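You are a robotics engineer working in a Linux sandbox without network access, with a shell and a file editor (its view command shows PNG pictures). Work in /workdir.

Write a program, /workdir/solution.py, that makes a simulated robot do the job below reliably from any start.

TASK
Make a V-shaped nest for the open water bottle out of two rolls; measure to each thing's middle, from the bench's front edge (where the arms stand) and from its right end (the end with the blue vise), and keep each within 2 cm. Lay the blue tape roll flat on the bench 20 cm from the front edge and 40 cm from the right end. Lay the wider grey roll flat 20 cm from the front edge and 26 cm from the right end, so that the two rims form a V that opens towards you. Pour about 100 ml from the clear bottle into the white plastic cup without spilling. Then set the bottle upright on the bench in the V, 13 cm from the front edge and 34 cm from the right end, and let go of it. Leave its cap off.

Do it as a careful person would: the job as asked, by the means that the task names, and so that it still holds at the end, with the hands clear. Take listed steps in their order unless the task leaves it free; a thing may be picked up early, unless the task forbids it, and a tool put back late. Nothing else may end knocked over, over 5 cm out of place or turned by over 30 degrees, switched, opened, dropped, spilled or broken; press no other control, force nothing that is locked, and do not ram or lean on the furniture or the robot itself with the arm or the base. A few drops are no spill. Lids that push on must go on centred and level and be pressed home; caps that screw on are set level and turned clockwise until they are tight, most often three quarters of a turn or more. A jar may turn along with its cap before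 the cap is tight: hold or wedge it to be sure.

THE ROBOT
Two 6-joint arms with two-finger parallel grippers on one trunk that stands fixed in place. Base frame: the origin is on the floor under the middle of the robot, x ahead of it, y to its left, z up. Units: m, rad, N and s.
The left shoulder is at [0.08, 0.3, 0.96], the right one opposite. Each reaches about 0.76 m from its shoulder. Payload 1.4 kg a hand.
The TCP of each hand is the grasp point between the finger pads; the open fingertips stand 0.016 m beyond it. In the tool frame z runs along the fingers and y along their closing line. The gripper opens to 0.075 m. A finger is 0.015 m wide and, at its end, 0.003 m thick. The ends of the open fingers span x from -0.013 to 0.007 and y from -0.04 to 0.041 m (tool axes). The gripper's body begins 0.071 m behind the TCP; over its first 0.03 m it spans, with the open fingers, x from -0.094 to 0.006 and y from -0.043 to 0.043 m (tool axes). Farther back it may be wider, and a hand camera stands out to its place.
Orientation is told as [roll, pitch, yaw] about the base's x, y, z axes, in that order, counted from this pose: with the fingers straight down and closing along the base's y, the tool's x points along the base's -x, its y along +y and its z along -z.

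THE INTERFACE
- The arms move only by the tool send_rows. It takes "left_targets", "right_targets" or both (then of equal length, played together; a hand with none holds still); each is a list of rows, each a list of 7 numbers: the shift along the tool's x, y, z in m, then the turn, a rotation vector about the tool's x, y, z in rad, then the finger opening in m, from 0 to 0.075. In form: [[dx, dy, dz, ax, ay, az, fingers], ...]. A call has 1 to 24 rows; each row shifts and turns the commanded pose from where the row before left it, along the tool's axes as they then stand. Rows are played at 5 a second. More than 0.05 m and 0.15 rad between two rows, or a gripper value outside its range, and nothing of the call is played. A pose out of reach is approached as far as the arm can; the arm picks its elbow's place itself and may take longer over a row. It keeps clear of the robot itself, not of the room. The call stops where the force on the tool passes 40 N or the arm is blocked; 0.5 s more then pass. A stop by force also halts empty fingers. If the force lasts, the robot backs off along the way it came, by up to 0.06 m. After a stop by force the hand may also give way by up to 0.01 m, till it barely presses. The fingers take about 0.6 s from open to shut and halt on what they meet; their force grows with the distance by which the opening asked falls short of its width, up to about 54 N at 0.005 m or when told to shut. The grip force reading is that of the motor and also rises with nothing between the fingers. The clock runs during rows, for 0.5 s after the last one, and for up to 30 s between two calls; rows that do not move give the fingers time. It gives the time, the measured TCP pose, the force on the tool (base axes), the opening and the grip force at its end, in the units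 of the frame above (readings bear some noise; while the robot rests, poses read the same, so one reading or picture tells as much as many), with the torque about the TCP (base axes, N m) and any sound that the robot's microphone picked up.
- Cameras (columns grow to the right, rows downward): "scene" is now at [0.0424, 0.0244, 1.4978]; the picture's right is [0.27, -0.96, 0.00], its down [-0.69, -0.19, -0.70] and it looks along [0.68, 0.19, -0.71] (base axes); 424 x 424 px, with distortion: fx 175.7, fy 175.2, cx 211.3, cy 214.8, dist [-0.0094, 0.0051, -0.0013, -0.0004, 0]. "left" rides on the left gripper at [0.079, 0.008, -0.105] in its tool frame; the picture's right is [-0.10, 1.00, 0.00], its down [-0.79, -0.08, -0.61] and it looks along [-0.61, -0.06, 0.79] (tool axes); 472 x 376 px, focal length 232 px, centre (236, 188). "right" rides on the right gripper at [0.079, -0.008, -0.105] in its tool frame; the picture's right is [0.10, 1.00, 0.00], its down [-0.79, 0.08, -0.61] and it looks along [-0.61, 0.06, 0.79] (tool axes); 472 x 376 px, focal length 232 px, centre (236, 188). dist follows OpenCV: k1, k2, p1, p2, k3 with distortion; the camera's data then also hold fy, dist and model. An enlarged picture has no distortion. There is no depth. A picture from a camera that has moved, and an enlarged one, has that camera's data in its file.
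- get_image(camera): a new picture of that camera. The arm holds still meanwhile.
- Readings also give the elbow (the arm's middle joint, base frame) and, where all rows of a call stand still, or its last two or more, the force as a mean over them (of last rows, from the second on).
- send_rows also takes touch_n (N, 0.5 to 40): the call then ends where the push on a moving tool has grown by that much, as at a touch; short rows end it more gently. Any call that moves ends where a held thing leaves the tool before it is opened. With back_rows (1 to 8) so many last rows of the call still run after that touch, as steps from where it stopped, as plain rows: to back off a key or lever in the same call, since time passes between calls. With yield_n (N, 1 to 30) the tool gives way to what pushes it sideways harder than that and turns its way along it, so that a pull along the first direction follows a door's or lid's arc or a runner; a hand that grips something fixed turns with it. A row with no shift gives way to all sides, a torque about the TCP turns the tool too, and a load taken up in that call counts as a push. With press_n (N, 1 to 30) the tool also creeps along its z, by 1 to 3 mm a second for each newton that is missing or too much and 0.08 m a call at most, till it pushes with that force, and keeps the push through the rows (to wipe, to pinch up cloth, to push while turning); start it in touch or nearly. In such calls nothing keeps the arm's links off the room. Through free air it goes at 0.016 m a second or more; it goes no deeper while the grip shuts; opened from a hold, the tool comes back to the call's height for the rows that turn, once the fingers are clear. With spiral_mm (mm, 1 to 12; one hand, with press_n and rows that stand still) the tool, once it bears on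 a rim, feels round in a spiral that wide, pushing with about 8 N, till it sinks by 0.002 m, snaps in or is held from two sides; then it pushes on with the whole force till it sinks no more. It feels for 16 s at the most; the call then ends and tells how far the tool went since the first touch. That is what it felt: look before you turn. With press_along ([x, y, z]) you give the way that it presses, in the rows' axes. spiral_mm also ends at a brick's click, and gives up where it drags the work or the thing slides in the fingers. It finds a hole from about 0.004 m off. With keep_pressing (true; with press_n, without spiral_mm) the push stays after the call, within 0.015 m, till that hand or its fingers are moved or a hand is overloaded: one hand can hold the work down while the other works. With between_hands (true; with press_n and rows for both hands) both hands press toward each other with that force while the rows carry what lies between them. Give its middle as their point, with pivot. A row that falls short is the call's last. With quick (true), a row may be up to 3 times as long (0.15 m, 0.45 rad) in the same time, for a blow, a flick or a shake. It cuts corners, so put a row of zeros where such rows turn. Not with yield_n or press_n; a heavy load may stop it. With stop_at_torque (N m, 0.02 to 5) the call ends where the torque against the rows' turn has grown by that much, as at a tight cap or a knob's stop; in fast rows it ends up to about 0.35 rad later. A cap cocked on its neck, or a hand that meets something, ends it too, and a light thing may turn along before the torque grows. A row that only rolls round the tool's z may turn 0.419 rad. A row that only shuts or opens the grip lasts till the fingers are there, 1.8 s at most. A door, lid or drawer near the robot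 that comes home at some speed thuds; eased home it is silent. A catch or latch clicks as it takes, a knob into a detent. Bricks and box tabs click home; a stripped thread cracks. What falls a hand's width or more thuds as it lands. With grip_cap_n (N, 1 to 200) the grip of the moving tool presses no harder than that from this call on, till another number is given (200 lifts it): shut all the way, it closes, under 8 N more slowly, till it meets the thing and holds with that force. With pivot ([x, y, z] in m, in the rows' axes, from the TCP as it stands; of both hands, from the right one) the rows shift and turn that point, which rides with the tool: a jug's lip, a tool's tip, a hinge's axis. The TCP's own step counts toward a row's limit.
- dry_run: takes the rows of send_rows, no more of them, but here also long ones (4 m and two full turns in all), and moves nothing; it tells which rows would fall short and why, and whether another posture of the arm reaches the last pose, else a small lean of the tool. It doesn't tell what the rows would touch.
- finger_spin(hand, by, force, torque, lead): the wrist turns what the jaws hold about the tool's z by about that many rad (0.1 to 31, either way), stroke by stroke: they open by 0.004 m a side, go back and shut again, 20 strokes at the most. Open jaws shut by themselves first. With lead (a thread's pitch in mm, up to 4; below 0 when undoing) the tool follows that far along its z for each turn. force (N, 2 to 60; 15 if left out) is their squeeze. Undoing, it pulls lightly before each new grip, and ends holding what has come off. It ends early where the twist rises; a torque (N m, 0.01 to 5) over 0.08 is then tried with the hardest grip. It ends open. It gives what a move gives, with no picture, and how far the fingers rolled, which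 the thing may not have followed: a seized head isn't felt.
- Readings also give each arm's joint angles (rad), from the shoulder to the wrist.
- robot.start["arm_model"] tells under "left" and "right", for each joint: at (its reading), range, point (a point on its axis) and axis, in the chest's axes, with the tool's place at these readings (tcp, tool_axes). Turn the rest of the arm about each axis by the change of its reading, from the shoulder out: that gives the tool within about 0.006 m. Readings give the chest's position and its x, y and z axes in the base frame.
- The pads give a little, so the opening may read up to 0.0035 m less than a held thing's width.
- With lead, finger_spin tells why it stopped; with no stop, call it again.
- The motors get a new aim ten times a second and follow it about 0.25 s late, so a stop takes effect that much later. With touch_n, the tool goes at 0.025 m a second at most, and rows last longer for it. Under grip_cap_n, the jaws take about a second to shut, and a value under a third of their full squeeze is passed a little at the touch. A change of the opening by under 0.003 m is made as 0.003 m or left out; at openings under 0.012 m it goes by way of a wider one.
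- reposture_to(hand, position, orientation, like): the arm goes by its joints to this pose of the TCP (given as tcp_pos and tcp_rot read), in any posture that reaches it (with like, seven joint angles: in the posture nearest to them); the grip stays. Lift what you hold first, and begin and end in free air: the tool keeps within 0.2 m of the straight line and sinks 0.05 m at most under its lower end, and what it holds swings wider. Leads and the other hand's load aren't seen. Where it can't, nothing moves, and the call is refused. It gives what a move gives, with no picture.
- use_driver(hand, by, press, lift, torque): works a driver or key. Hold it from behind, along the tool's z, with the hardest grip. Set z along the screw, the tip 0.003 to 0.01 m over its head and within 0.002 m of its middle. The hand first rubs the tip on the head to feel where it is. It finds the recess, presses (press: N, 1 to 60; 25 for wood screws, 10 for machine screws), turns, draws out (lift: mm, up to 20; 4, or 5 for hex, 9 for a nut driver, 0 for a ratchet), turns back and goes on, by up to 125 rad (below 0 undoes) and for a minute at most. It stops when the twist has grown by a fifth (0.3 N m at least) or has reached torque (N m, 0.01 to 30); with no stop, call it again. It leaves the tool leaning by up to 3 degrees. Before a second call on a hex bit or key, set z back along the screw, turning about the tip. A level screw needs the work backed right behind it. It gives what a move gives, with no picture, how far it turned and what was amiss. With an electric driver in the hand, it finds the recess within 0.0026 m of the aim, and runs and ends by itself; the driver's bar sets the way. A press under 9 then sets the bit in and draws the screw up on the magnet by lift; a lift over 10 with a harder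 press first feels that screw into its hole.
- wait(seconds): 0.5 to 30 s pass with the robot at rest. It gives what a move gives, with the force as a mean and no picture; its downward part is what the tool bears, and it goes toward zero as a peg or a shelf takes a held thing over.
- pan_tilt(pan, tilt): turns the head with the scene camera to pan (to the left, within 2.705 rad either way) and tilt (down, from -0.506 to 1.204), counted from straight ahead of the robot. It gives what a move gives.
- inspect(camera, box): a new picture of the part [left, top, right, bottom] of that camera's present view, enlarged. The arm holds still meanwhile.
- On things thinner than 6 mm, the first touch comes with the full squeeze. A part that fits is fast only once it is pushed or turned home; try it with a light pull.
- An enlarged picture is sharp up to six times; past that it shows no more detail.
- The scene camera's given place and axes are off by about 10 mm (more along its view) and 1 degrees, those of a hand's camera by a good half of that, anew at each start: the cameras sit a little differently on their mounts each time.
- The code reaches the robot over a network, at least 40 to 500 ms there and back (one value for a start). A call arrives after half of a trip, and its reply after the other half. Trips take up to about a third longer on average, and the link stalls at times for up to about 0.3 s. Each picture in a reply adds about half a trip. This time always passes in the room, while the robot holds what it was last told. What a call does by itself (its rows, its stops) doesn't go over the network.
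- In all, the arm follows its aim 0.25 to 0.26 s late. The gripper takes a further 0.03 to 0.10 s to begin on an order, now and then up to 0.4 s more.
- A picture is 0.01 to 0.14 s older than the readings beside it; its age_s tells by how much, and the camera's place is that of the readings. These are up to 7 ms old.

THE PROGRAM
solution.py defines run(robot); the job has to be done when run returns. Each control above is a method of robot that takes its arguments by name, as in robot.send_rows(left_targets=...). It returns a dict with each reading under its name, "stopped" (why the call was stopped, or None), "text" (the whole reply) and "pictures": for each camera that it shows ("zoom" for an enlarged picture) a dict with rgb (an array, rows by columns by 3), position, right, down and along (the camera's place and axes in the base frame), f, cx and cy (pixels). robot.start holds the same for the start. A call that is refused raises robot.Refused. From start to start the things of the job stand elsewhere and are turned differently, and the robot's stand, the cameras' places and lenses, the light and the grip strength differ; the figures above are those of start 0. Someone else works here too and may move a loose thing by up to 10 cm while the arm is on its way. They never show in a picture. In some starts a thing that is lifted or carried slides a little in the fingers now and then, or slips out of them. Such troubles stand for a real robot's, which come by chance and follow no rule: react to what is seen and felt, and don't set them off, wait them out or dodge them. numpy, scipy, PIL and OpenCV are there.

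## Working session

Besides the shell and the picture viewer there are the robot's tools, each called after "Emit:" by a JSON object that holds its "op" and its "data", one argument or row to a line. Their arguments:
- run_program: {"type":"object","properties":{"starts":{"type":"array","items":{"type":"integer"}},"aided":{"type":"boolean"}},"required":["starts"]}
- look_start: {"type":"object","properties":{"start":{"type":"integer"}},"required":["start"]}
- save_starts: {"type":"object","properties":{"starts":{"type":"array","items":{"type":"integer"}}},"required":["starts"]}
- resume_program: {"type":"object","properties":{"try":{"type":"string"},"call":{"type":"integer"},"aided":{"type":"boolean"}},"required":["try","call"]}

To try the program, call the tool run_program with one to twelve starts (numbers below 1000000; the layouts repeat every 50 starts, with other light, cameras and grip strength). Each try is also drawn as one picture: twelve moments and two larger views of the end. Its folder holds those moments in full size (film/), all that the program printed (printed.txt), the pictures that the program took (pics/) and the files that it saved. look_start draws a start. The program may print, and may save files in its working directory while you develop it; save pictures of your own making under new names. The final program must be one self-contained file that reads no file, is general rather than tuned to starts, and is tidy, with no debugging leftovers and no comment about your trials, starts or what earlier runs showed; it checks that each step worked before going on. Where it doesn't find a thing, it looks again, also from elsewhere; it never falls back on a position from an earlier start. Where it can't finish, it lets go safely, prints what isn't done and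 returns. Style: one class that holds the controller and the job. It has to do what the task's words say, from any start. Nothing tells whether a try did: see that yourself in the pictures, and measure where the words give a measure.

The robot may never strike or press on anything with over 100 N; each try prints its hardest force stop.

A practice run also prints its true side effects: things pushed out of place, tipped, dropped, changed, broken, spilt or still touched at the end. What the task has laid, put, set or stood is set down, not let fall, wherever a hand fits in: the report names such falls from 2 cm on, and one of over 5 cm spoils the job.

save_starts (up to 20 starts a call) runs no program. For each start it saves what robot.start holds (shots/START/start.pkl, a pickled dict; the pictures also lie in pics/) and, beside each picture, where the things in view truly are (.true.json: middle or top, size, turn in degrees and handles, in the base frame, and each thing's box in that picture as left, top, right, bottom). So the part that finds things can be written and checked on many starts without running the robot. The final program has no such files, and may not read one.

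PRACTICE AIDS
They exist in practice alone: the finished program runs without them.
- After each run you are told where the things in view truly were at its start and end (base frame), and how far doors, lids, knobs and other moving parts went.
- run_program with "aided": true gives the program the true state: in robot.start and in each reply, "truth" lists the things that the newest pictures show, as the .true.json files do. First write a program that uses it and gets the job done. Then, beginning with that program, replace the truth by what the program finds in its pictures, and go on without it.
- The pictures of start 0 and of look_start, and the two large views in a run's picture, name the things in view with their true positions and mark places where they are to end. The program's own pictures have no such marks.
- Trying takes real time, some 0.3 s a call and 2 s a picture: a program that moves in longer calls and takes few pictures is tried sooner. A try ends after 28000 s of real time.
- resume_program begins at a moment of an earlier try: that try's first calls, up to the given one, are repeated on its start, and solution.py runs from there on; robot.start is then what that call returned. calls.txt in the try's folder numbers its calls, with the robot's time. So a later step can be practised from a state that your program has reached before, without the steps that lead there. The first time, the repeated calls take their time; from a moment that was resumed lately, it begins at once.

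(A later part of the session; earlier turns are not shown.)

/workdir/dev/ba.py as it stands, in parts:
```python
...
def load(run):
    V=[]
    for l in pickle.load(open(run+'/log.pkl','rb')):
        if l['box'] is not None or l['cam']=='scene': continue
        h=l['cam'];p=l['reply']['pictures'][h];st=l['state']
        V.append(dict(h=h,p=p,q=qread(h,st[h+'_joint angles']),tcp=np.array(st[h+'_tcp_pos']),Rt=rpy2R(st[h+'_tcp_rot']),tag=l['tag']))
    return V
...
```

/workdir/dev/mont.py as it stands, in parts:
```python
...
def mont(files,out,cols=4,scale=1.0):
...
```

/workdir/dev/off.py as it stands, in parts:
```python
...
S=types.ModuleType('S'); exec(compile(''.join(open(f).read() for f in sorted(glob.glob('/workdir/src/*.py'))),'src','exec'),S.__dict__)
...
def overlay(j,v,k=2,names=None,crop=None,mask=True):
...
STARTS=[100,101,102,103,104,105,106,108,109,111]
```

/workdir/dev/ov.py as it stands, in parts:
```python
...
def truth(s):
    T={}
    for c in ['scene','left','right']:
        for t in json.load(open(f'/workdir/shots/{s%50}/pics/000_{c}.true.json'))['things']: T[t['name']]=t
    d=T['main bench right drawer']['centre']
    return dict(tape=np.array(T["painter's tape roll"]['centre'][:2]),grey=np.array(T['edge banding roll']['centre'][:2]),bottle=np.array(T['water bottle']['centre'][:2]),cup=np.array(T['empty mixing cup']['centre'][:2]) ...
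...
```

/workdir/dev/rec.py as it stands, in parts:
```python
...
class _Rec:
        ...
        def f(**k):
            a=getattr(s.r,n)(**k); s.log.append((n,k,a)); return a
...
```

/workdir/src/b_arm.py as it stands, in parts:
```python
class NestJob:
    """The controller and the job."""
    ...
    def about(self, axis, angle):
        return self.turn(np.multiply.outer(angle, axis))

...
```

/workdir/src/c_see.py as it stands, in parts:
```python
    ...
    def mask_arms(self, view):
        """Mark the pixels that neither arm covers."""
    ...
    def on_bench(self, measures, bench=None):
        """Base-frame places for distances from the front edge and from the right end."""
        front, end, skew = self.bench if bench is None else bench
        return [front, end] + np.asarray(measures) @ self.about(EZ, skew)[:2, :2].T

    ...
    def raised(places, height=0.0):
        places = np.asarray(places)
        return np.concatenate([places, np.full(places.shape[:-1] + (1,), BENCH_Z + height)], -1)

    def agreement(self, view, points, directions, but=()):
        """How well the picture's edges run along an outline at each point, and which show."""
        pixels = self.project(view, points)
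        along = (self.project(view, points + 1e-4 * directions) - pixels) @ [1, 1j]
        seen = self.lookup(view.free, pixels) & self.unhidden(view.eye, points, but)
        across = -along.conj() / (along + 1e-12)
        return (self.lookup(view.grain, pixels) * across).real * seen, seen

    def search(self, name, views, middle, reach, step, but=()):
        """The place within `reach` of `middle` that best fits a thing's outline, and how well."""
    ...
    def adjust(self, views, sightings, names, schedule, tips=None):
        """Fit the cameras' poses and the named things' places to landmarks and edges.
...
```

```bash
cd /workdir; cat src/c_see.py
```

```text
    # ------------------------------------------------------------------ pictures

    def camera_at(self, hand, joints, fault):
        """The place and the axes (right, down, along) of a hand's camera."""
        tcp, axes = self.forward(hand, joints + fault[:6])[:2]
        shift, lens = self.mount[hand]
        return tcp + axes @ (shift + fault[6:9]), axes @ self.turn(fault[9:]) @ lens

    @staticmethod
    def project(view, points):
        """The pixels of points; what lies behind the camera falls far outside the picture."""
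        local = (points - view.eye) @ view.axes
        return view.centre + view.focal * local[..., :2] / np.maximum(local[..., 2:], 1e-4)

    @staticmethod
    def hand_balls(opening):
        """The balls of the fingers, the palm and the camera, in that order."""
        finger = FINGER_BALLS + [0, opening / 2, 0, 0]
        return np.vstack([finger, finger * [1, -1, 1, 1], PALM_BALLS, CAMERA_BALLS])

    def arm_balls(self, hand, joints, opening):
        """The middles and the radii of balls that fill out the hand and the forearm."""
        tcp, axes, elbow, wrist = self.forward(hand, joints + self.fault[hand][:6])
        balls = self.hand_balls(opening)
        middles = tcp[..., None, :] + balls[:, :3] @ np.swapaxes(axes, -1, -2)
        forearm = np.linspace(wrist, elbow, 6, axis=-2)
        return (np.concatenate([middles, forearm], -2),
                np.concatenate([balls[:, 3], np.full(6, 0.045)]))

    def photograph(self, hand):
        """A picture from a hand, with its camera's pose by the readings."""
        picture = self.robot.get_image(camera=hand)["pictures"][hand]
        view = self.prepare(picture)
        view.hand, view.joints, view.play = hand, self.joints(hand), np.zeros(6)
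        view.arms = {arm: (self.joints(arm), self.reading[arm + "_gripper_width"]) for arm in HANDS}
        view.eye, view.axes = self.camera_at(hand, view.joints, self.fault[hand])
        self.mask_arms(view)
        grey = cv2.cvtColor(picture["rgb"], cv2.COLOR_RGB2GRAY)
        spots, looks = cv2.SIFT_create(contrastThreshold=0.02).detectAndCompute(
            grey, view.free.astype(np.uint8))
        view.spots = np.array([spot.pt for spot in spots]).reshape(-1, 2) - 0.25
        view.looks = np.sqrt(looks / looks.sum(1, keepdims=True)) if spots else np.zeros((0, 128))
        return view

    @staticmethod
    def prepare(picture):
        """A smoothed picture, and the direction of its edges as a doubled angle."""
        image = cv2.GaussianBlur(picture["rgb"].astype(np.float32), (0, 0), 0.7)
        slope = (cv2.Sobel(image, -1, 1, 0) + 1j * cv2.Sobel(image, -1, 0, 1)) / 8
        square = ndimage.gaussian_filter((slope ** 2).sum(2), 1.0)
        power = ndimage.gaussian_filter((np.abs(slope) ** 2).sum(2), 1.0)
        return SimpleNamespace(image=image, grain=square / (power + 25.0), focal=picture["f"],
                               centre=np.array([picture["cx"], picture["cy"]]))

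    def mask_arms(self, view):
        """Mark the pixels that neither arm covers."""
        free = np.ones(view.image.shape[:2], np.uint8)
        for hand, (joints, opening) in view.arms.items():
            middles, radii = self.arm_balls(hand, joints, opening)
            count = 2 * len(FINGER_BALLS) if hand == view.hand else None
            depths = (middles - view.eye) @ view.axes[:, 2]
            for pixel, depth, radius in list(zip(self.project(view, middles), depths, radii))[:count]:
                if depth > 0.03:
                    cv2.circle(free, tuple(map(int, pixel)), int(view.focal * radius / depth) + 3, 0, -1)
        free[[0, 1, -2, -1]] = free[:, [0, 1, -2, -1]] = free[275:, 75:-75] = 0
        view.free = free > 0

    @staticmethod
    def lookup(table, pixels):
        """The entries of a picture-shaped table at pixels, from its border where they miss it."""
        columns, rows = np.moveaxis(np.rint(pixels), -1, 0)
        return table[np.clip(rows, 0, table.shape[0] - 1).astype(int),
                     np.clip(columns, 0, table.shape[1] - 1).astype(int)]

    def unhidden(self, eye, points, but=()):
        """Which points none of the known things hides from the eye."""
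        seen = np.ones(points.shape[:-1], bool)
        ray = eye - points
        for name, place in self.place.items():
            if name not in but:
                top = np.clip((BENCH_Z + HEIGHT[name] - points[..., 2]) / ray[..., 2], 0, 1)
                top[ray[..., 2] < 0] = 1
                apart = place - points[..., :2]
                share = np.clip((apart * ray[..., :2]).sum(-1) / (ray[..., :2] ** 2).sum(-1), 0, top)
                miss = np.linalg.norm(apart - share[..., None] * ray[..., :2], axis=-1)
                seen &= (top == 0) | (miss > RADIUS[name] + 0.003)
        return seen

    def fingertips(self, views):
        """Where the open fingers end in one hand's pictures, as (tool points, pixels)."""
        bright = np.log(np.max([view.image.max(2) for view in views], axis=0) + 20)
        shift, lens = self.mount[views[0].hand]
        camera = SimpleNamespace(eye=shift, axes=lens, focal=views[0].focal, centre=views[0].centre)
        tips, pixels = [], []
        for side in (1, -1):
            wedge = np.array([[-0.001, 0.0, 0.016], [-0.001, 0.002, 0.016], [0.007, 0.008, -0.015],
                              [-0.028, 0.0, -0.015]])
            wedge = (wedge + [0, OPEN / 2, 0]) * [1, side, 1]
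            corners = self.project(camera, wedge)
            column, row = corners[0].astype(int)
            pattern = np.full((29, 29), 255, np.uint8)
            cv2.fillConvexPoly(pattern, np.int32((corners - [column - 14, row - 8]) * 16), 0, cv2.LINE_AA, 4)
            fit = cv2.matchTemplate(bright[row - 38:row + 51, column - 44:column + 45],
                                    np.float32(pattern), cv2.TM_CCOEFF_NORMED)
            _, best, _, at = cv2.minMaxLoc(cv2.resize(fit, None, fx=5, fy=5, interpolation=cv2.INTER_CUBIC))
            if best > 0.7:
                tips.append(wedge[0])
                pixels.append(corners[0] + (np.array(at) - 2) / 5 - 30)
        return np.reshape(tips, (-1, 3)), np.reshape(pixels, (-1, 2))

    # ------------------------------------------------------------------ outlines

    @staticmethod
    def outline(name, places, eye, count):
        """Points on the edges that a thing shows to the eye, and the edges' directions there."""
        toward = eye[:2] - places
        bearing = np.arctan2(toward[..., 1:], toward[..., :1])
        distance = np.linalg.norm(toward, axis=-1, keepdims=True)
        parts = []
        for radius, height, whole in CIRCLES[name]:
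            whole = whole and eye[2] > BENCH_Z + height + 0.01
            share = np.linspace(-1, 1, count if whole else count // 2, endpoint=False) + 1 / count
            angle = bearing + share * (np.pi if whole else 1.3)
            parts.append(np.broadcast_arrays(angle, radius, height, 0.0, 1.0, 0.0))
        for low_radius, low, high_radius, high in FLANKS[name]:
            share = np.linspace(0.1, 0.9, max(2, int(count * (high - low) / 0.3)))
            radius = low_radius + share * (high_radius - low_radius)
            for side in (1, -1):
                angle = bearing + side * np.arccos(np.minimum(radius / distance, 1))
                parts.append(np.broadcast_arrays(angle, radius, low + share * (high - low),
                                                 (high_radius - low_radius) / (high - low), 0.0, 1.0))
        angle, radius, height, flare, around, up = np.concatenate(parts, axis=-1)
        cos, sin = np.cos(angle), np.sin(angle)
        return (np.stack([places[..., :1] + radius * cos, places[..., 1:] + radius * sin,
                          BENCH_Z + height], -1),
                np.stack([flare * cos - around * sin, flare * sin + around * cos, up], -1))

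    def on_bench(self, measures, bench=None):
        """Base-frame places for distances from the front edge and from the right end."""
        front, end, skew = self.bench if bench is None else bench
        return [front, end] + np.asarray(measures) @ self.about(EZ, skew)[:2, :2].T

    @staticmethod
    def raised(places, height=0.0):
        places = np.asarray(places)
        return np.concatenate([places, np.full(places.shape[:-1] + (1,), BENCH_Z + height)], -1)

    def agreement(self, view, points, directions, but=()):
        """How well the picture's edges run along an outline at each point, and which show."""
        pixels = self.project(view, points)
        along = (self.project(view, points + 1e-4 * directions) - pixels) @ [1, 1j]
        seen = self.lookup(view.free, pixels) & self.unhidden(view.eye, points, but)
        across = -along.conj() / (along + 1e-12)
        return (self.lookup(view.grain, pixels) * across).real * seen, seen

    def search(self, name, views, middle, reach, step, but=()):
        """The place within `reach` of `middle` that best fits a thing's outline, and how well."""
        offsets = [np.arange(-half, half + step / 2, step) for half in np.broadcast_to(reach, 2)]
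        places = middle + np.stack(np.meshgrid(*offsets, indexing="ij"), -1)
        total = weight = 0.0
        for view in views:
            fit, seen = self.agreement(view, *self.outline(name, places, view.eye, 24), (name, *but))
            total = total + fit.mean(-1)
            weight = weight + seen.mean(-1)
        score = total / np.maximum(weight, 0.4 * len(views))
        best = np.unravel_index(score.argmax(), score.shape)
        return places[best], score[best]

    def edge_points(self, view, points, directions, but, reach):
        """For the outline's points that show: the nearest strong edge's pixel and its normal."""
        pixels = self.project(view, points)
        along = self.project(view, points + 1e-4 * directions) - pixels
        normals = along[:, ::-1] * [-1, 1] / (np.linalg.norm(along, axis=1, keepdims=True) + 1e-12)
        offsets = np.arange(-reach - 0.5, reach + 0.6, 0.25)
        probes = pixels[:, None] + offsets[:, None] * normals[:, None]
        profile = cv2.remap(view.image, np.float32(probes), None, cv2.INTER_CUBIC)
        strength = np.linalg.norm(profile[:, 4:] - profile[:, :-4], axis=2)
        offsets = offsets[2:-2]
        peaks = strength == ndimage.maximum_filter1d(strength, 5, axis=1)
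        best = (peaks * np.sqrt(strength) * np.exp(-(offsets / reach) ** 2)).argmax(1)
        inner, each = np.clip(best, 1, len(offsets) - 2), np.arange(len(points))
        before, peak, after = (strength[each, inner + step] for step in (-1, 0, 1))
        fine = offsets[inner] + 0.125 * (after - before) / (2 * peak - before - after + 1e-6)
        good = ((best == inner) & (peak > 6) & self.lookup(view.free, pixels)
                & self.unhidden(view.eye, points, but))
        return good, pixels + fine[:, None] * normals, normals

    def gather_edges(self, views, names, reach):
        """Edges of the bench and the named things: view, owner, point on it, pixel and normal."""
        found = []
        for index, view in enumerate(views):
            for owner, name in enumerate(names):
                points, directions = self.outline(name, self.place[name], view.eye, 48)
                good, pixels, normals = self.edge_points(view, points, directions, (name,), reach)
                points[:, :2] -= self.place[name]
                found.append(np.c_[np.tile([index, owner], (len(good), 1)), points, pixels, normals][good])
            for axis, length in enumerate((0.5, 0.9)):
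                measures = np.outer(np.arange(0.01, length, 0.015), np.eye(2)[axis])
                good, pixels, normals = self.edge_points(
                    view, self.raised(self.on_bench(measures)), np.eye(3)[axis], (), reach)
                found.append(np.c_[np.tile([index, -1], (len(good), 1)), self.raised(measures),
                                   pixels, normals][good])
        found = np.vstack(found)
        return found[:, 0].astype(int), found[:, 1].astype(int), found[:, 2:5], found[:, 5:7], found[:, 7:]

    # ------------------------------------------------------------------ calibration

    @staticmethod
    def pair_up(looks, others):
        """Indices of the spots in two sets that look like each other and like no third."""
        if min(len(looks), len(others)) < 2:
            return np.zeros(0, int), np.zeros(0, int)
        unlike = 1 - looks @ others.T
        best = unlike.argmin(1)
        first, second = np.partition(unlike, 1, axis=1)[:, :2].T
        good = (first < 0.56 * second) & (unlike.argmin(0)[best] == np.arange(len(best)))
        return np.flatnonzero(good), best[good]

    def track(self, views):
        """Landmarks that three views or more show: for each sighting its view, spot and landmark."""
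        starts = np.cumsum([0] + [len(view.spots) for view in views])
        links = [np.zeros((2, 0), int)]
        for i, one in enumerate(views):
            for k, two in enumerate(views[:i]):
                ours, theirs = self.pair_up(one.looks, two.looks)
                if len(ours) >= 15:
                    _, good = cv2.findEssentialMat(one.spots[ours], two.spots[theirs], one.focal,
                                                   tuple(one.centre), cv2.RANSAC, 0.999, 1.0)
                    if good is not None and (good > 0).sum() >= 15:
                        links.append(np.array([starts[i] + ours, starts[k] + theirs])[:, good[:, 0] > 0])
        links = np.hstack(links)
        graph = sparse.coo_matrix((np.ones(links.shape[1]), tuple(links)), (starts[-1],) * 2)
        groups = csgraph.connected_components(graph, directed=False)[1]
        owner = np.repeat(np.arange(len(views)), np.diff(starts))
        sightings = np.bincount(groups)
        distinct = np.bincount(np.unique(np.c_[groups, owner], axis=0)[:, 0])
        keep = np.flatnonzero(((sightings >= 3) & (sightings == distinct))[groups])
        _, first, landmark = np.unique(groups[keep], return_index=True, return_inverse=True)
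        spots = np.vstack([view.spots for view in views])[keep]
        self.looks = np.vstack([view.looks for view in views])[keep], landmark
        guesses = np.array([views[index].eye + views[index].axes
                            @ np.append((spot - views[index].centre) / views[index].focal, 1)
                            for index, spot in zip(owner[keep][first], spots[first])]) - ANCHOR
        self.landmarks = np.c_[guesses[:, 1:], np.ones(len(guesses))] / np.maximum(guesses[:, :1], 0.1)
        return owner[keep], landmark, spots

    @staticmethod
    def rays_to(landmarks, eyes):
        """A landmark is kept as its two slopes and its inverse depth, seen from ANCHOR along x."""
        return np.c_[np.ones(len(landmarks)), landmarks[:, :2]] + landmarks[:, 2:] * (ANCHOR - eyes)

    def adjust(self, views, sightings, names, schedule, tips=None):
        """Fit the cameras' poses and the named things' places to landmarks and edges.

        Each round of the schedule gives the pixels by which landmarks and edges may be off. With
        `tips` this is the survey: the arms' faults, the bench and the landmarks are fitted too.
        """
        survey = tips is not None
        seen_in, landmark, spots = sightings
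        joints = np.array([view.joints for view in views])
        left = np.array([view.hand == "left" for view in views])
        focal, centre = views[0].focal, views[0].centre
        state = np.concatenate([self.fault["left"], self.fault["right"], self.bench,
                                *[self.place[name] for name in names], *[view.play for view in views]])
        spread = np.concatenate([np.tile(FAULT_SPREAD, 2) * survey, np.array([0.1, 0.1, 0.01]) * survey,
                                 np.full(2 * len(names), 0.05), np.full(6 * len(views), PLAY_SPREAD)])
        places = slice(27, 27 + 2 * len(names))
        expected = np.zeros(len(state))
        expected[24:26], expected[places] = state[24:26], state[places]
        free = np.flatnonzero(spread)

        def cameras(state):
            eyes, axes = np.zeros((len(views), 3)), np.zeros((len(views), 3, 3))
            truly = joints + state[places.stop:].reshape(-1, 6)
            for hand, own, fault in zip(HANDS, (left, ~left), (state[:12], state[12:24])):
                eyes[own], axes[own] = self.camera_at(hand, truly[own], fault)
            return eyes, axes

        def pixels_of(rays, axes):
            local = np.einsum("...i,...ij->...j", rays, axes)
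            return centre + focal * local[:, :2] / local[:, 2:]

        def misses(state, landmarks):
            eyes, axes = cameras(state)
            rays = self.rays_to(landmarks[landmark], eyes[seen_in])
            parts = [(pixels_of(rays, axes[seen_in]) - spots).ravel()]
            if edges:
                index, owner, points, pixels, normals = edges
                points = points.copy()
                points[:, :2] += np.append(state[places], [0, 0]).reshape(-1, 2)[owner]
                points[owner < 0, :2] = self.on_bench(points[owner < 0, :2], state[24:27])
                parts.append(((pixels_of(points - eyes[index], axes[index]) - pixels) * normals).sum(1))
            for hand, fault in zip(HANDS, (state[:12], state[12:24])) if survey else ():
                (shift, lens), (points, pixels) = self.mount[hand], tips[hand]
                parts.append((pixels_of(points - shift - fault[6:9], self.turn(fault[9:]) @ lens)
                              - pixels).ravel())
            return np.concatenate(parts)

        count = 2 * len(spots)
        for spot_slack, edge_reach in schedule:
            edges = edge_reach and self.gather_edges(views, names, edge_reach)
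            miss = misses(state, self.landmarks)
            slopes = np.array([misses(state + nudge, self.landmarks) - miss
                               for nudge in 1e-6 * np.eye(len(state))[free]]).T / 1e-6
            weight = np.full(len(miss), 4.0)
            weight[:count] = np.repeat(4 / (spot_slack ** 2 + (miss[:count].reshape(-1, 2) ** 2).sum(1)), 2)
            if edges:
                part = slice(count, count + len(edges[0]))
                weight[part] = 1 / ((0.2 * edge_reach) ** 2 + miss[part] ** 2)
            normal = slopes.T @ (weight[:, None] * slopes) + np.diag(spread[free] ** -2.0)
            pull = slopes.T @ (weight * miss) + (state - expected)[free] / spread[free] ** 2
            if survey:
                own = np.array([(misses(state, self.landmarks + nudge) - miss)[:count]
                                for nudge in 1e-6 * np.eye(3)]).T / 1e-6
                columns = 3 * np.repeat(landmark, 2)[:, None] + np.arange(3)
                own = sparse.csr_matrix((own.ravel(), columns.ravel(), 3 * np.arange(count + 1)))
                weighted = own.T @ sparse.diags(weight[:count])
                solve = splu((weighted @ own + 0.1 * sparse.identity(own.shape[1])).tocsc()).solve
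                coupling, own_pull = weighted @ slopes[:count], weighted @ miss[:count]
                normal -= coupling.T @ solve(coupling)
                pull -= coupling.T @ solve(own_pull)
            step = -np.linalg.solve(normal, pull)
            if survey:
                self.landmarks -= solve(own_pull + coupling @ step).reshape(-1, 3)
            state[free] += step
            self.fault = {"left": state[:12].copy(), "right": state[12:24].copy()}
            self.bench = state[24:27].copy()
            self.place.update(zip(names, state[places].reshape(-1, 2).copy()))
            for view, play, eye, axes in zip(views, state[places.stop:].reshape(-1, 6), *cameras(state)):
                view.play, view.eye, view.axes = play.copy(), eye, axes
        return np.linalg.norm(miss[:count].reshape(-1, 2), axis=1)
```

```bash
cd /workdir; for f in dev/rec.py dev/t_survey.py dev/off.py dev/t1.py dev/t2.py dev/ov.py dev/mont.py dev/plot.py; do echo "## $f"; cat $f; done
```

```text
## dev/rec.py


# ---- dev recorder
import pickle as _pk, traceback as _tb
class _Rec:
    def __init__(s, r): s.r=r; s.start=r.start; s.Refused=r.Refused; s.log=[('start',{},r.start)]; s.notes=[]
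    def __getattr__(s, n):
        def f(**k):
            a=getattr(s.r,n)(**k); s.log.append((n,k,a)); return a
        return f
def run(robot):
    r=_Rec(robot); job=NestJob(r)
    try: MAIN(job)
    except Exception: _tb.print_exc(file=__import__('sys').stdout)
    finally: _pk.dump((r.log,r.notes),open('log.pkl','wb'))
## dev/t_survey.py
def MAIN(j):
    for out,z,pitch in((0.21,0.93,0.25),(0.21,1.12,0.6)):
        paths={}
        for h in HANDS:
            a=j.aim[h][0]
            paths[h]=j.line(h,BASE[h]*[1,1,0]+[out*np.cos(a),out*np.sin(a),z],j.attitude(a,pitch),0.03)
        j.play(paths,rest=0)
    for i,q in enumerate(SURVEY):
        for h in HANDS: j.opening[h]=OPEN if i<3 else 0.0
        j.play({h:j.swing(h,q*([-1,1,1,1,-1,-1] if h=='left' else 1),0.04) for h in HANDS},rest=2)
        for h in HANDS:
            j.robot.get_image(camera=h); j.robot.notes.append((h,j.aim[h],j.command[h],j.joints(h)))
## dev/off.py
import sys,glob,pickle,time,types; sys.path.insert(0,'/workdir/dev')
import numpy as np, cv2
from ov import truth; from mont import mont
np.set_printoptions(precision=3,suppress=True,linewidth=200)
S=types.ModuleType('S'); exec(compile(''.join(open(f).read() for f in sorted(glob.glob('/workdir/src/*.py'))),'src','exec'),S.__dict__)
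class Fake:
    def __init__(s,run): s.log,s.notes=pickle.load(open(run+'/log.pkl','rb')); s.start=s.log[0][2]; s.cur=None
    def get_image(s,camera): return s.cur
def views_of(run,n=None):
    r=Fake(run); j=S.NestJob(r); V=[]
    for name,k,a in r.log[1:]:
        if 'left_tcp_pos' in a: j.reading=a
        if name=='get_image':
            r.cur=a; V.append(j.photograph(k['camera'])); V[-1].rgb=a['pictures'][k['camera']]['rgb']
            if len(V)==n: break
    return j,V
def overlay(j,v,k=2,names=None,crop=None,mask=True):
    im=cv2.resize(v.rgb,None,fx=k,fy=k,interpolation=cv2.INTER_CUBIC)
    if mask:
        m=cv2.resize(v.free.astype(np.uint8),None,fx=k,fy=k,interpolation=cv2.INTER_NEAREST)==0; im[m,1]=im[m,1]//2+60
    P=[j.outline(n,j.place[n],v.eye,48)[0] for n in (names or j.place)]+[j.raised(j.on_bench(np.outer(np.arange(0,.9,.015),e))) for e in np.eye(2)]
    for u in j.project(v,np.vstack(P)):
        if abs(u).max()<2000: cv2.circle(im,tuple(int(round(x)) for x in (u+.5)*k-.5),1,(255,0,0),-1)
    if crop:
        c=((j.project(v,j.raised(j.place[crop[0]],S.HEIGHT[crop[0]]/2))+.5)*k).astype(int); h=crop[1]; im=np.pad(im,((2*h,2*h),(2*h,2*h),(0,0))); c=np.clip(c,-h,None); im=im[c[1]+h:c[1]+3*h,c[0]+h:c[0]+3*h]
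    return np.ascontiguousarray(im[::-1,::-1])
STARTS=[100,101,102,103,104,105,106,108,109,111]
## dev/t1.py
from off import *
for s in STARTS:
    t=time.time(); j,V=views_of(f'runs/010_start{s}'); t1=time.time()
    tips={h:j.fingertips([v for v in V if v.hand==h][:3]) for h in S.HANDS}
    sg=j.track(V); t2=time.time()
    e=j.adjust(V,sg,(),[(max(.7,20*.55**i),0) for i in range(10)],tips)
    print(s,len(j.landmarks),len(e),np.median(e).round(2),(e<1).mean().round(2),'t',round(t1-t,1),round(t2-t1,1),round(time.time()-t2,1),'play',np.degrees(np.std([v.play for v in V],0)),[len(t[0]) for t in tips.values()])
    for h in S.HANDS: print('   ',np.degrees(j.fault[h][:6]).round(1),(j.fault[h][6:9]*1e3).round(1),np.degrees(j.fault[h][9:]).round(1))
    pickle.dump((j.__dict__|{'robot':None},V,sg,tips),open(f'dev/s{s}.pkl','wb'))
    if s==103:
        T=truth(s); j.bench=np.append(T.pop('corner'),0); j.place=T; mont([overlay(j,v,1) for v in V[:8]+V[10:]],'pics/a.png',4)
## dev/t2.py
from off import *
from plot import plot
ax=[[],[]]
for s in STARTS:
    d,V,sg,tips=pickle.load(open(f'dev/s{s}.pkl','rb')); j=S.NestJob.__new__(S.NestJob); j.__dict__=d; T=truth(s)
    for v in V: j.mask_arms(v)
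    t=time.time(); o=[]
    for n in S.THINGS:
        p,sc=j.search(n,V,np.array([.62,0.0]),(.27,.5),.006); o.append((n,((p-T[n])*1e3).round().tolist(),round(float(sc),2))); j.place[n]=p
    print(s,o,round(time.time()-t,1))
    for k in range(2):
        off=np.arange(-.12,.08,.002); al=np.arange(0.02,.7 if k==0 else .4,.015)
        P=np.zeros((len(off),len(al),2)); P[...,k]=off[:,None]; P[...,1-k]=al; P=j.raised(P+T['corner'])
        A=[j.agreement(v,P,np.eye(3)[1-k]) for v in V]
        ax[k].append((off,sum(a.mean(1) for a,_ in A)/sum(b.mean(1) for _,b in A)))
mont([plot(a) for a in ax],"pics/a.png",1)
## dev/ov.py
import sys; sys.path.insert(0,'/workdir/dev')
from mont import *; import pickle,json,numpy as np,cv2
from kin import *
def truth(s):
    T={}
    for c in ['scene','left','right']:
        for t in json.load(open(f'/workdir/shots/{s%50}/pics/000_{c}.true.json'))['things']: T[t['name']]=t
    d=T['main bench right drawer']['centre']
    return dict(tape=np.array(T["painter's tape roll"]['centre'][:2]),grey=np.array(T['edge banding roll']['centre'][:2]),bottle=np.array(T['water bottle']['centre'][:2]),cup=np.array(T['empty mixing cup']['centre'][:2]),corner=np.array([d[0]-0.179,d[1]-0.273]))
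def cam(p): return np.array(p['position']),np.array([p['right'],p['down'],p['along']]).T
def proj(p,X,pose=None):
    o,R=pose or cam(p); c=(X-o)@R
    return np.c_[p['f']*c[:,0]/c[:,2]+p['cx'],p['f']*c[:,1]/c[:,2]+p['cy']],c[:,2]
def circ(c,r,z,n=60):
    a=np.linspace(0,2*np.pi,n); return np.c_[c[0]+r*np.cos(a),c[1]+r*np.sin(a),np.full(n,z)]
def curves(T):
    x,y=T['corner']; t=np.linspace(0,1,60)
    return [circ(T['tape'],.056,.896),circ(T['tape'],.038,.896),circ(T['grey'],.07,.882),circ(T['grey'],.028,.882),circ(T['cup'],.041,.945),circ(T['bottle'],.032,.87),circ(T['bottle'],.013,1.073),np.c_[x+0*t,y+t*1.2,.86+0*t],np.c_[x+t*.9,y+0*t,.86+0*t]]
def draw(p,C,pose=None,k=2,flip=True):
    im=cv2.resize(p['rgb'],None,fx=k,fy=k,interpolation=cv2.INTER_CUBIC)
    for X in C:
        uv,z=proj(p,X,pose)
        for u in uv[z>0.03]:
            if abs(u).max()<3000: cv2.circle(im,(int(round((u[0]+.5)*k-.5)),int(round((u[1]+.5)*k-.5))),1,(255,0,0),-1)
    return np.ascontiguousarray(im[::-1,::-1]) if flip else im
if __name__=='__main__':
    out=[]
    for s in [0,3,4]:
        L=pickle.load(open(f'runs/006_start{s}/log.pkl','rb'))
        for i in [0,1,8,9]:
            l=L[i]; out.append(draw(l['reply']['pictures'][l['cam']],curves(truth(s)),k=1))
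    mont(out,'pics/a.png',4)
## dev/mont.py
import sys
from PIL import Image, ImageDraw
def mont(files,out,cols=4,scale=1.0):
    ims=[Image.open(f).convert('RGB') if isinstance(f,str) else Image.fromarray(f) for f in files]
    ims=[m.resize((int(m.width*scale),int(m.height*scale)),Image.LANCZOS) if scale!=1 else m for m in ims]
    w=max(m.width for m in ims);h=max(m.height for m in ims)
    W=Image.new('RGB',(w*min(cols,len(ims)),h*((len(ims)+cols-1)//cols)))
    for i,m in enumerate(ims):
        if isinstance(files[i],str): ImageDraw.Draw(m).text((3,3),files[i].split('/')[-1][:-4],fill=(255,0,0),font_size=14)
        W.paste(m,((i%cols)*w,(i//cols)*h))
    W.save(out)
if __name__=='__main__': mont(sys.argv[3:],sys.argv[1],int(sys.argv[2]))
## dev/plot.py
import numpy as np, cv2
def plot(curves,W=1200,H=400,ylim=None):
    im=np.full((H,W,3),255,np.uint8); X=np.concatenate([c[0] for c in curves]); Y=np.concatenate([c[1] for c in curves])
    x0,x1=np.nanmin(X),np.nanmax(X); y0,y1=ylim or (np.nanmin(Y),np.nanmax(Y))
    f=lambda x,y:np.c_[50+(np.array(x)-x0)/(x1-x0)*(W-70),H-25-(np.array(y)-y0)/(y1-y0)*(H-40)].astype(np.int32)
    for x in np.linspace(x0,x1,11): p=f([x],[y0])[0]; cv2.line(im,(p[0],0),tuple(p),(225,)*3); cv2.putText(im,'%.3g'%x,(p[0]-15,H-8),0,.4,(0,0,0))
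    for y in np.linspace(y0,y1,6): p=f([x0],[y])[0]; cv2.line(im,(W,p[1]),tuple(p),(225,)*3); cv2.putText(im,'%.3g'%y,(2,p[1]),0,.4,(0,0,0))
    for i,(x,y) in enumerate(curves):
        c=cv2.cvtColor(np.uint8([[[i*37%180,255,200]]]),cv2.COLOR_HSV2RGB)[0,0].tolist(); cv2.polylines(im,[f(x,np.nan_to_num(y))],False,c,1,cv2.LINE_AA)
    return im
```

```bash
cd /workdir; cat > dev/t3.py <<'EOF'
from off import *
s=103
d,V,sg,tips=pickle.load(open(f'dev/s{s}.pkl','rb')); j=S.NestJob.__new__(S.NestJob); j.__dict__=d; T=truth(s)
j.bench=np.append(T.pop('corner'),0); j.place=T
mont([overlay(j,v,1,mask=False) for v in V[:8]+V[10:]],'pics/a.png',4)
EOF
python dev/t3.py; python - <<'EOF'
import json
for t in json.load(open('/workdir/shots/3/pics/000_scene.true.json'))['things']: print({k:v for k,v in t.items() if k not in('box',)})
EOF
```

```text
{'name': "painter's tape roll", 'centre': [0.57, 0.27, 0.878], 'size': [0.112, 0.112, 0.036], 'yaw': -90.0, 'tilt': 0, 'foot_top_z': [0.86, 0.896]}
{'name': 'main bench top', 'top': [0.5, 0.35, 0.86], 'size': [1.2, 0.22], 'yaw': -90.0}
{'name': 'edge banding roll', 'centre': [0.539, -0.219, 0.871], 'size': [0.14, 0.14, 0.022], 'yaw': 84.0, 'tilt': 0, 'foot_top_z': [0.86, 0.882]}
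{'name': 'water bottle', 'centre': [0.43, 0.045, 0.966], 'size': [0.064, 0.064, 0.213], 'yaw': -94.0, 'tilt': 0, 'foot_top_z': [0.86, 1.073]}
{'name': 'empty mixing cup', 'centre': [0.591, 0.05, 0.903], 'size': [0.084, 0.082, 0.085], 'yaw': 90.0, 'tilt': 0, 'foot_top_z': [0.86, 0.945]}
{'name': 'lid', 'centre': [0.6, 0.41, 0.866], 'size': [0.032, 0.032, 0.013], 'yaw': -90.0, 'tilt': 0, 'foot_top_z': [0.86, 0.873]}
{'name': 'main bench middle drawer', 'centre': [0.551, 0.35, 0.719], 'handles': [[0.35, 0.35, 0.74]], 'moves': 'slides', 'axis': [-1.0, 0.0, 0.0], 'now': 0.0, 'shut_open': [0.0, 0.36]}
{'name': 'oak flooring sample', 'centre': [0.5, 0.52, 0.871], 'size': [0.14, 0.057, 0.022], 'yaw': -90.0, 'tilt': 0, 'foot_top_z': [0.86, 0.882]}
{'name': 'moisture meter', 'centre': [0.67, -0.257, 0.874], 'size': [0.133, 0.055, 0.028], 'yaw': -90.0, 'tilt': 0, 'foot_top_z': [0.86, 0.888]}
{'name': 'moisture meter button', 'centre': [0.67, -0.215, 0.893], 'handles': [[0.67, -0.215, 0.897]], 'moves': 'slides', 'axis': [0.0, 0.0, -1.0], 'now': -0.0, 'shut_open': [0.0, 0.004]}
{'name': 'oak filler block', 'centre': [0.69, 0.41, 0.88], 'size': [0.13, 0.05, 0.04], 'yaw': -90.0, 'tilt': 0, 'foot_top_z': [0.86, 0.9]}
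{'name': 'main bench right drawer', 'centre': [0.551, -0.077, 0.719], 'handles': [[0.35, -0.077, 0.74]], 'moves': 'slides', 'axis': [-1.0, 0.0, 0.0], 'now': 0.0, 'shut_open': [0.0, 0.36]}
{'name': 'brass knob', 'centre': [0.79, 0.44, 0.875], 'size': [0.031, 0.031, 0.03], 'yaw': -90.0, 'tilt': 0, 'foot_top_z': [0.86, 0.89]}
{'name': 'hanging cleat', 'centre': [0.69, 0.63, 0.879], 'size': [0.2, 0.07, 0.038], 'yaw': -90.0, 'tilt': 0, 'foot_top_z': [0.86, 0.898]}
```

View /workdir/pics/a.png

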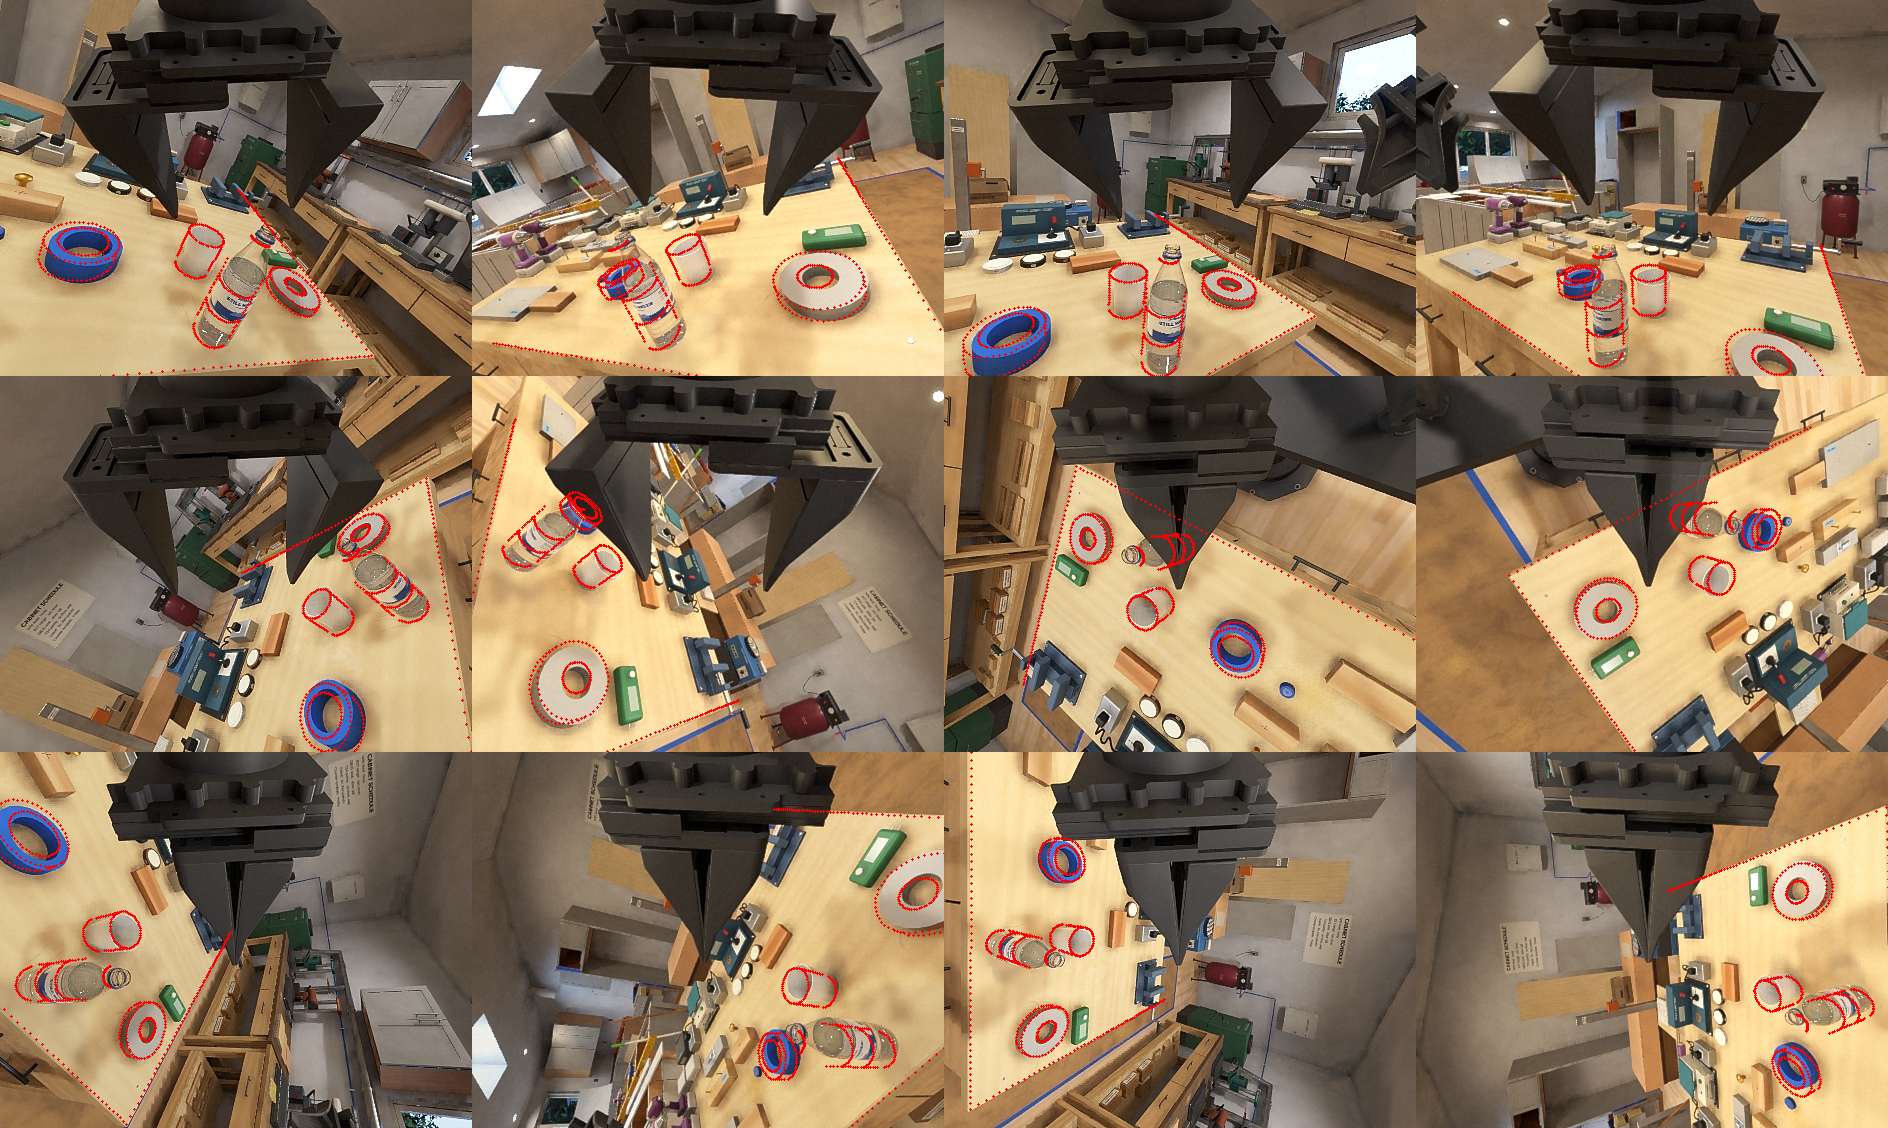

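```bash
cd /workdir; cat >> src/c_see.py <<'EOF'

    def find_bench(self, views):
        """Find the front edge and the right end of the bench, as the lines that fit best."""
        for axis, tries, span in ((0, (0.25, 0.55), (-0.2, 0.4)), (1, (-0.6, -0.1), (0.5, 0.8))):
            across, along = np.meshgrid(np.arange(*tries, 0.002), np.arange(*span, 0.015), indexing="ij")
            points = self.raised(np.stack([along, across] if axis else [across, along], -1))
            fit, seen = np.sum([self.agreement(view, points, np.eye(3)[1 - axis]) for view in views], (0, 3))
            score = fit / np.maximum(seen, 0.2 * len(views) * along.shape[1])
            if score.max() < 0.4:
                raise RuntimeError("the edges of the bench were not found")
            self.bench[axis] = across[score.argmax(), 0]
EOF
cat > dev/t4.py <<'EOF'
from off import *
import sys
def load(s):
    d,V,sg,tips=pickle.load(open(f'dev/s{s}.pkl','rb')); j=S.NestJob.__new__(S.NestJob); j.__dict__=d
    for v in V: j.mask_arms(v)
    return j,V,sg,tips
if __name__=='__main__':
  E=[]
  for s in STARTS:
    j,V,sg,tips=load(s); T=truth(s); t=time.time()
    j.find_bench(V)
    o=[]
    for n in S.THINGS:
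        p,sc=j.search(n,V[2:8]+V[-4:-2],j.on_bench((.17,.42)),(.16,.4),.007); o.append(round(float(sc),2)); j.place[n]=p
    t1=time.time()
    e=j.adjust(V,sg,S.THINGS,[(.7,r) for r in (6,5,4,3,3,2,2)],tips)
    err=np.array([j.place[n]-T[n] for n in S.THINGS]+[j.bench[:2]-T['corner']]); 
    Rm=j.about(S.EZ,j.bench[2])[:2,:2]
    eb=np.array([(j.place[n]-j.bench[:2])@Rm-(T[n]-T['corner']) for n in S.THINGS])
    print(s,o,'t',round(t1-t,1),round(time.time()-t1,1),np.median(e).round(2),'abs',(err*1e3).round(1).ravel(),np.degrees(j.bench[2]).round(2),'bench',(eb*1e3).round(1).ravel()); E.append(eb.ravel())
    pickle.dump((j.__dict__,V,sg,tips),open(f'dev/e{s}.pkl','wb'))
  print(np.mean(E,0)*1e3,np.std(E,0)*1e3)
EOF
python dev/t4.py
```

```text
100 [0.78, 0.78, 0.49, 0.68] t 5.4 3.5 0.27 abs [ -0.8  -3.9  -4.8  -5.9  -0.7  -5.8  -2.2  -4.2 -10.3  -3.8] -0.46 bench [ 4.6  1.5  4.2 -0.8  6.2 -0.1  4.7  0.4]
101 [0.61, 0.78, 0.56, 0.69] t 5.4 3.4 0.27 abs [ 4.  -1.6  1.3 -2.8  5.6 -0.5  4.7 -0.8 -3.6 -0.4] -0.32 bench [ 3.9 -0.2  4.2 -1.6  6.4  1.1  5.1 -0. ]
102 [0.71, 0.7, 0.61, 0.6] t 4.8 3.1 0.27 abs [ 1.6 -2.1 -4.  -3.8  1.7 -1.2  1.1 -0.5 -9.1  0.1] -0.59 bench [ 4.4 -0.   3.9 -2.   5.8  0.8  4.   0.1]
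103 [0.74, 0.77, 0.58, 0.6] t 5.1 3.3 0.28 abs [ 6.1  2.4  7.4 -0.9  9.   0.4  7.7 -1.7  3.3  1.1] 0.17 bench [ 4.6  0.7  4.5 -2.6  6.9 -1.4  5.6 -3. ]
104 [0.67, 0.79, 0.61, 0.6] t 5.4 3.2 0.27 abs [  8.5 -32.4 -21.1 -31.2   0.5 -33.7   6.6 -24.7 -30.5 -21.3] -3.17 bench [ 4.9  1.   4.3 -1.3  7.1  0.5  4.8  0.9]
105 [0.68, 0.84, 0.54, 0.69] t 5.1 3.0 0.27 abs [ 3.4 -4.8 -3.7 -7.   3.3 -6.7  1.6 -4.7 -9.  -2.7] -0.75 bench [ 4.4  0.5  4.  -2.   6.3 -0.9  4.6 -0.8]
106 [0.6, 0.75, 0.59, 0.67] t 5.3 3.5 0.26 abs [-0.5 -2.1 -2.  -3.1  1.8 -2.1 -0.  -1.6 -7.  -1. ] -0.25 bench [ 3.8 -0.2  4.2 -1.4  6.8 -0.2  4.5 -0.2]
108 [0.77, 0.75, 0.59, 0.64] t 5.3 3.5 0.3 abs [14.5 -5.2  8.9 -6.7 16.  -5.9 12.4 -4.9  2.7 -3. ] -0.66 bench [ 4.6  0.1  4.3 -1.8  7.6 -0.1  4.6 -1.3]
109 [0.61, 0.77, 0.63, 0.73] t 5.4 3.6 0.26 abs [-1.3 -2.1 -2.2 -3.   0.6 -0.7 -0.4 -1.4 -6.8 -1.1] -0.16 bench [ 3.9 -0.4  4.3 -1.5  6.1  0.7  4.8 -0.1]
111 [0.81, 0.82, 0.66, 0.63] t 5.2 3.4 0.29 abs [ 0.8 14.7  7.9 12.5  4.9 14.7  2.8 11.5  5.1 11.9] 0.91 bench [ 4.8 -0.1  4.3 -2.   6.7 -0.4  4.3 -1. ]
[ 4.38   0.285  4.214 -1.693  6.588  0.007  4.701 -0.502] [0.384 0.594 0.165 0.461 0.506 0.758 0.417 1.044]
```

```bash
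cd /workdir; ls runs/010_start104; cat runs/010_start104/printed.txt | head; python - <<'EOF'
import sys; sys.path.insert(0,'dev')
from off import *
for s in (104,111,108,103):
    d,V,sg,tips=pickle.load(open(f'dev/e{s}.pkl','rb'))
    print(s,truth(s))
    L,_=pickle.load(open(f'runs/010_start{s}/log.pkl','rb'))
    st=L[0][2]; print([ (t['name'],t.get('centre')) for t in st.get('truth',{}).get('things',[]) if t['name'] in ("painter's tape roll",'edge banding roll','main bench right drawer')] if isinstance(st.get('truth'),dict) else [(t['name'],t.get('centre'),t.get('yaw')) for t in st.get('truth',[]) if t['name'] in ("painter's tape roll",'edge banding roll','main bench right drawer')])
    for h in S.HANDS: f=d['fault'][h]; print('   ',np.degrees(f[:6]).round(1),(f[6:9]*1e3).round(1),np.degrees(f[9:]).round(1))
EOF
```

```text
calls.txt
film
film.png
log.pkl
pics
printed.txt
solution.py
104 {'tape': array([0.67, 0.27]), 'grey': array([ 0.621, -0.253]), 'bottle': array([0.528, 0.235]), 'cup': array([0.687, 0.089]), 'corner': array([ 0.472, -0.35 ])}
[("painter's tape roll", [0.67, 0.27, 0.878], -90.0), ('edge banding roll', [0.621, -0.253, 0.871], 170.0), ('main bench right drawer', [0.651, -0.077, 0.719], None)]
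    [-2.6 -1.1  0.3 -2.  -1.9  2.1] [ 0.8  5.5 -9.5] [-0.  -0.9  0.2]
    [-3.2 -1.5  3.1  5.3 -0.2  0. ] [-8.9  1.4  6.3] [ 0.2 -0.7  0.7]
111 {'tape': array([0.608, 0.165]), 'grey': array([ 0.58, -0.3 ]), 'bottle': array([0.458, 0.018]), 'cup': array([0.621, 0.034]), 'corner': array([ 0.422, -0.4  ])}
[("painter's tape roll", [0.608, 0.165, 0.878], 96.0), ('edge banding roll', [0.58, -0.3, 0.871], -90.0), ('main bench right drawer', [0.601, -0.127, 0.719], None)]
    [ 0.7 -1.3  1.6  0.5  0.8  3.3] [-3.4  6.6 -4.8] [-0.3 -1.  -0.9]
    [ 0.6 -1.8  1.8 -2.2  0.8  4.7] [-5.1 -0.9 -5.9] [ 0.2 -0.4  0.2]
108 {'tape': array([0.614, 0.228]), 'grey': array([ 0.585, -0.226]), 'bottle': array([0.473, 0.046]), 'cup': array([0.662, 0.102]), 'corner': array([ 0.422, -0.4  ])}
[("painter's tape roll", [0.614, 0.228, 0.878], 91.0), ('edge banding roll', [0.585, -0.226, 0.871], 80.0), ('main bench right drawer', [0.601, -0.127, 0.719], None)]
    [-2.4 -0.  -0.7 -2.9  3.8  1.5] [-1.   3.1 -9.2] [-0.1 -1.6  0.5]
    [-0.5 -0.9  1.  -1.7  0.5 -3.6] [-5.1  2.  10. ] [-0.5 -0.8  0.5]
103 {'tape': array([0.57, 0.27]), 'grey': array([ 0.539, -0.219]), 'bottle': array([0.43 , 0.045]), 'cup': array([0.591, 0.05 ]), 'corner': array([ 0.372, -0.35 ])}
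[("painter's tape roll", [0.57, 0.27, 0.878], -90.0), ('edge banding roll', [0.539, -0.219, 0.871], 84.0), ('main bench right drawer', [0.551, -0.077, 0.719], None)]
    [ 0.1 -0.4  0.8 -0.7 -0.8  1.1] [  5.3   0.7 -15.6] [ 0.2 -0.6  0.9]
    [ 1.  -1.2  1.8 -2.9 -2.2 -4.3] [ 3.9 -1.6 -5.8] [ 0.  -0.9  0.4]
```

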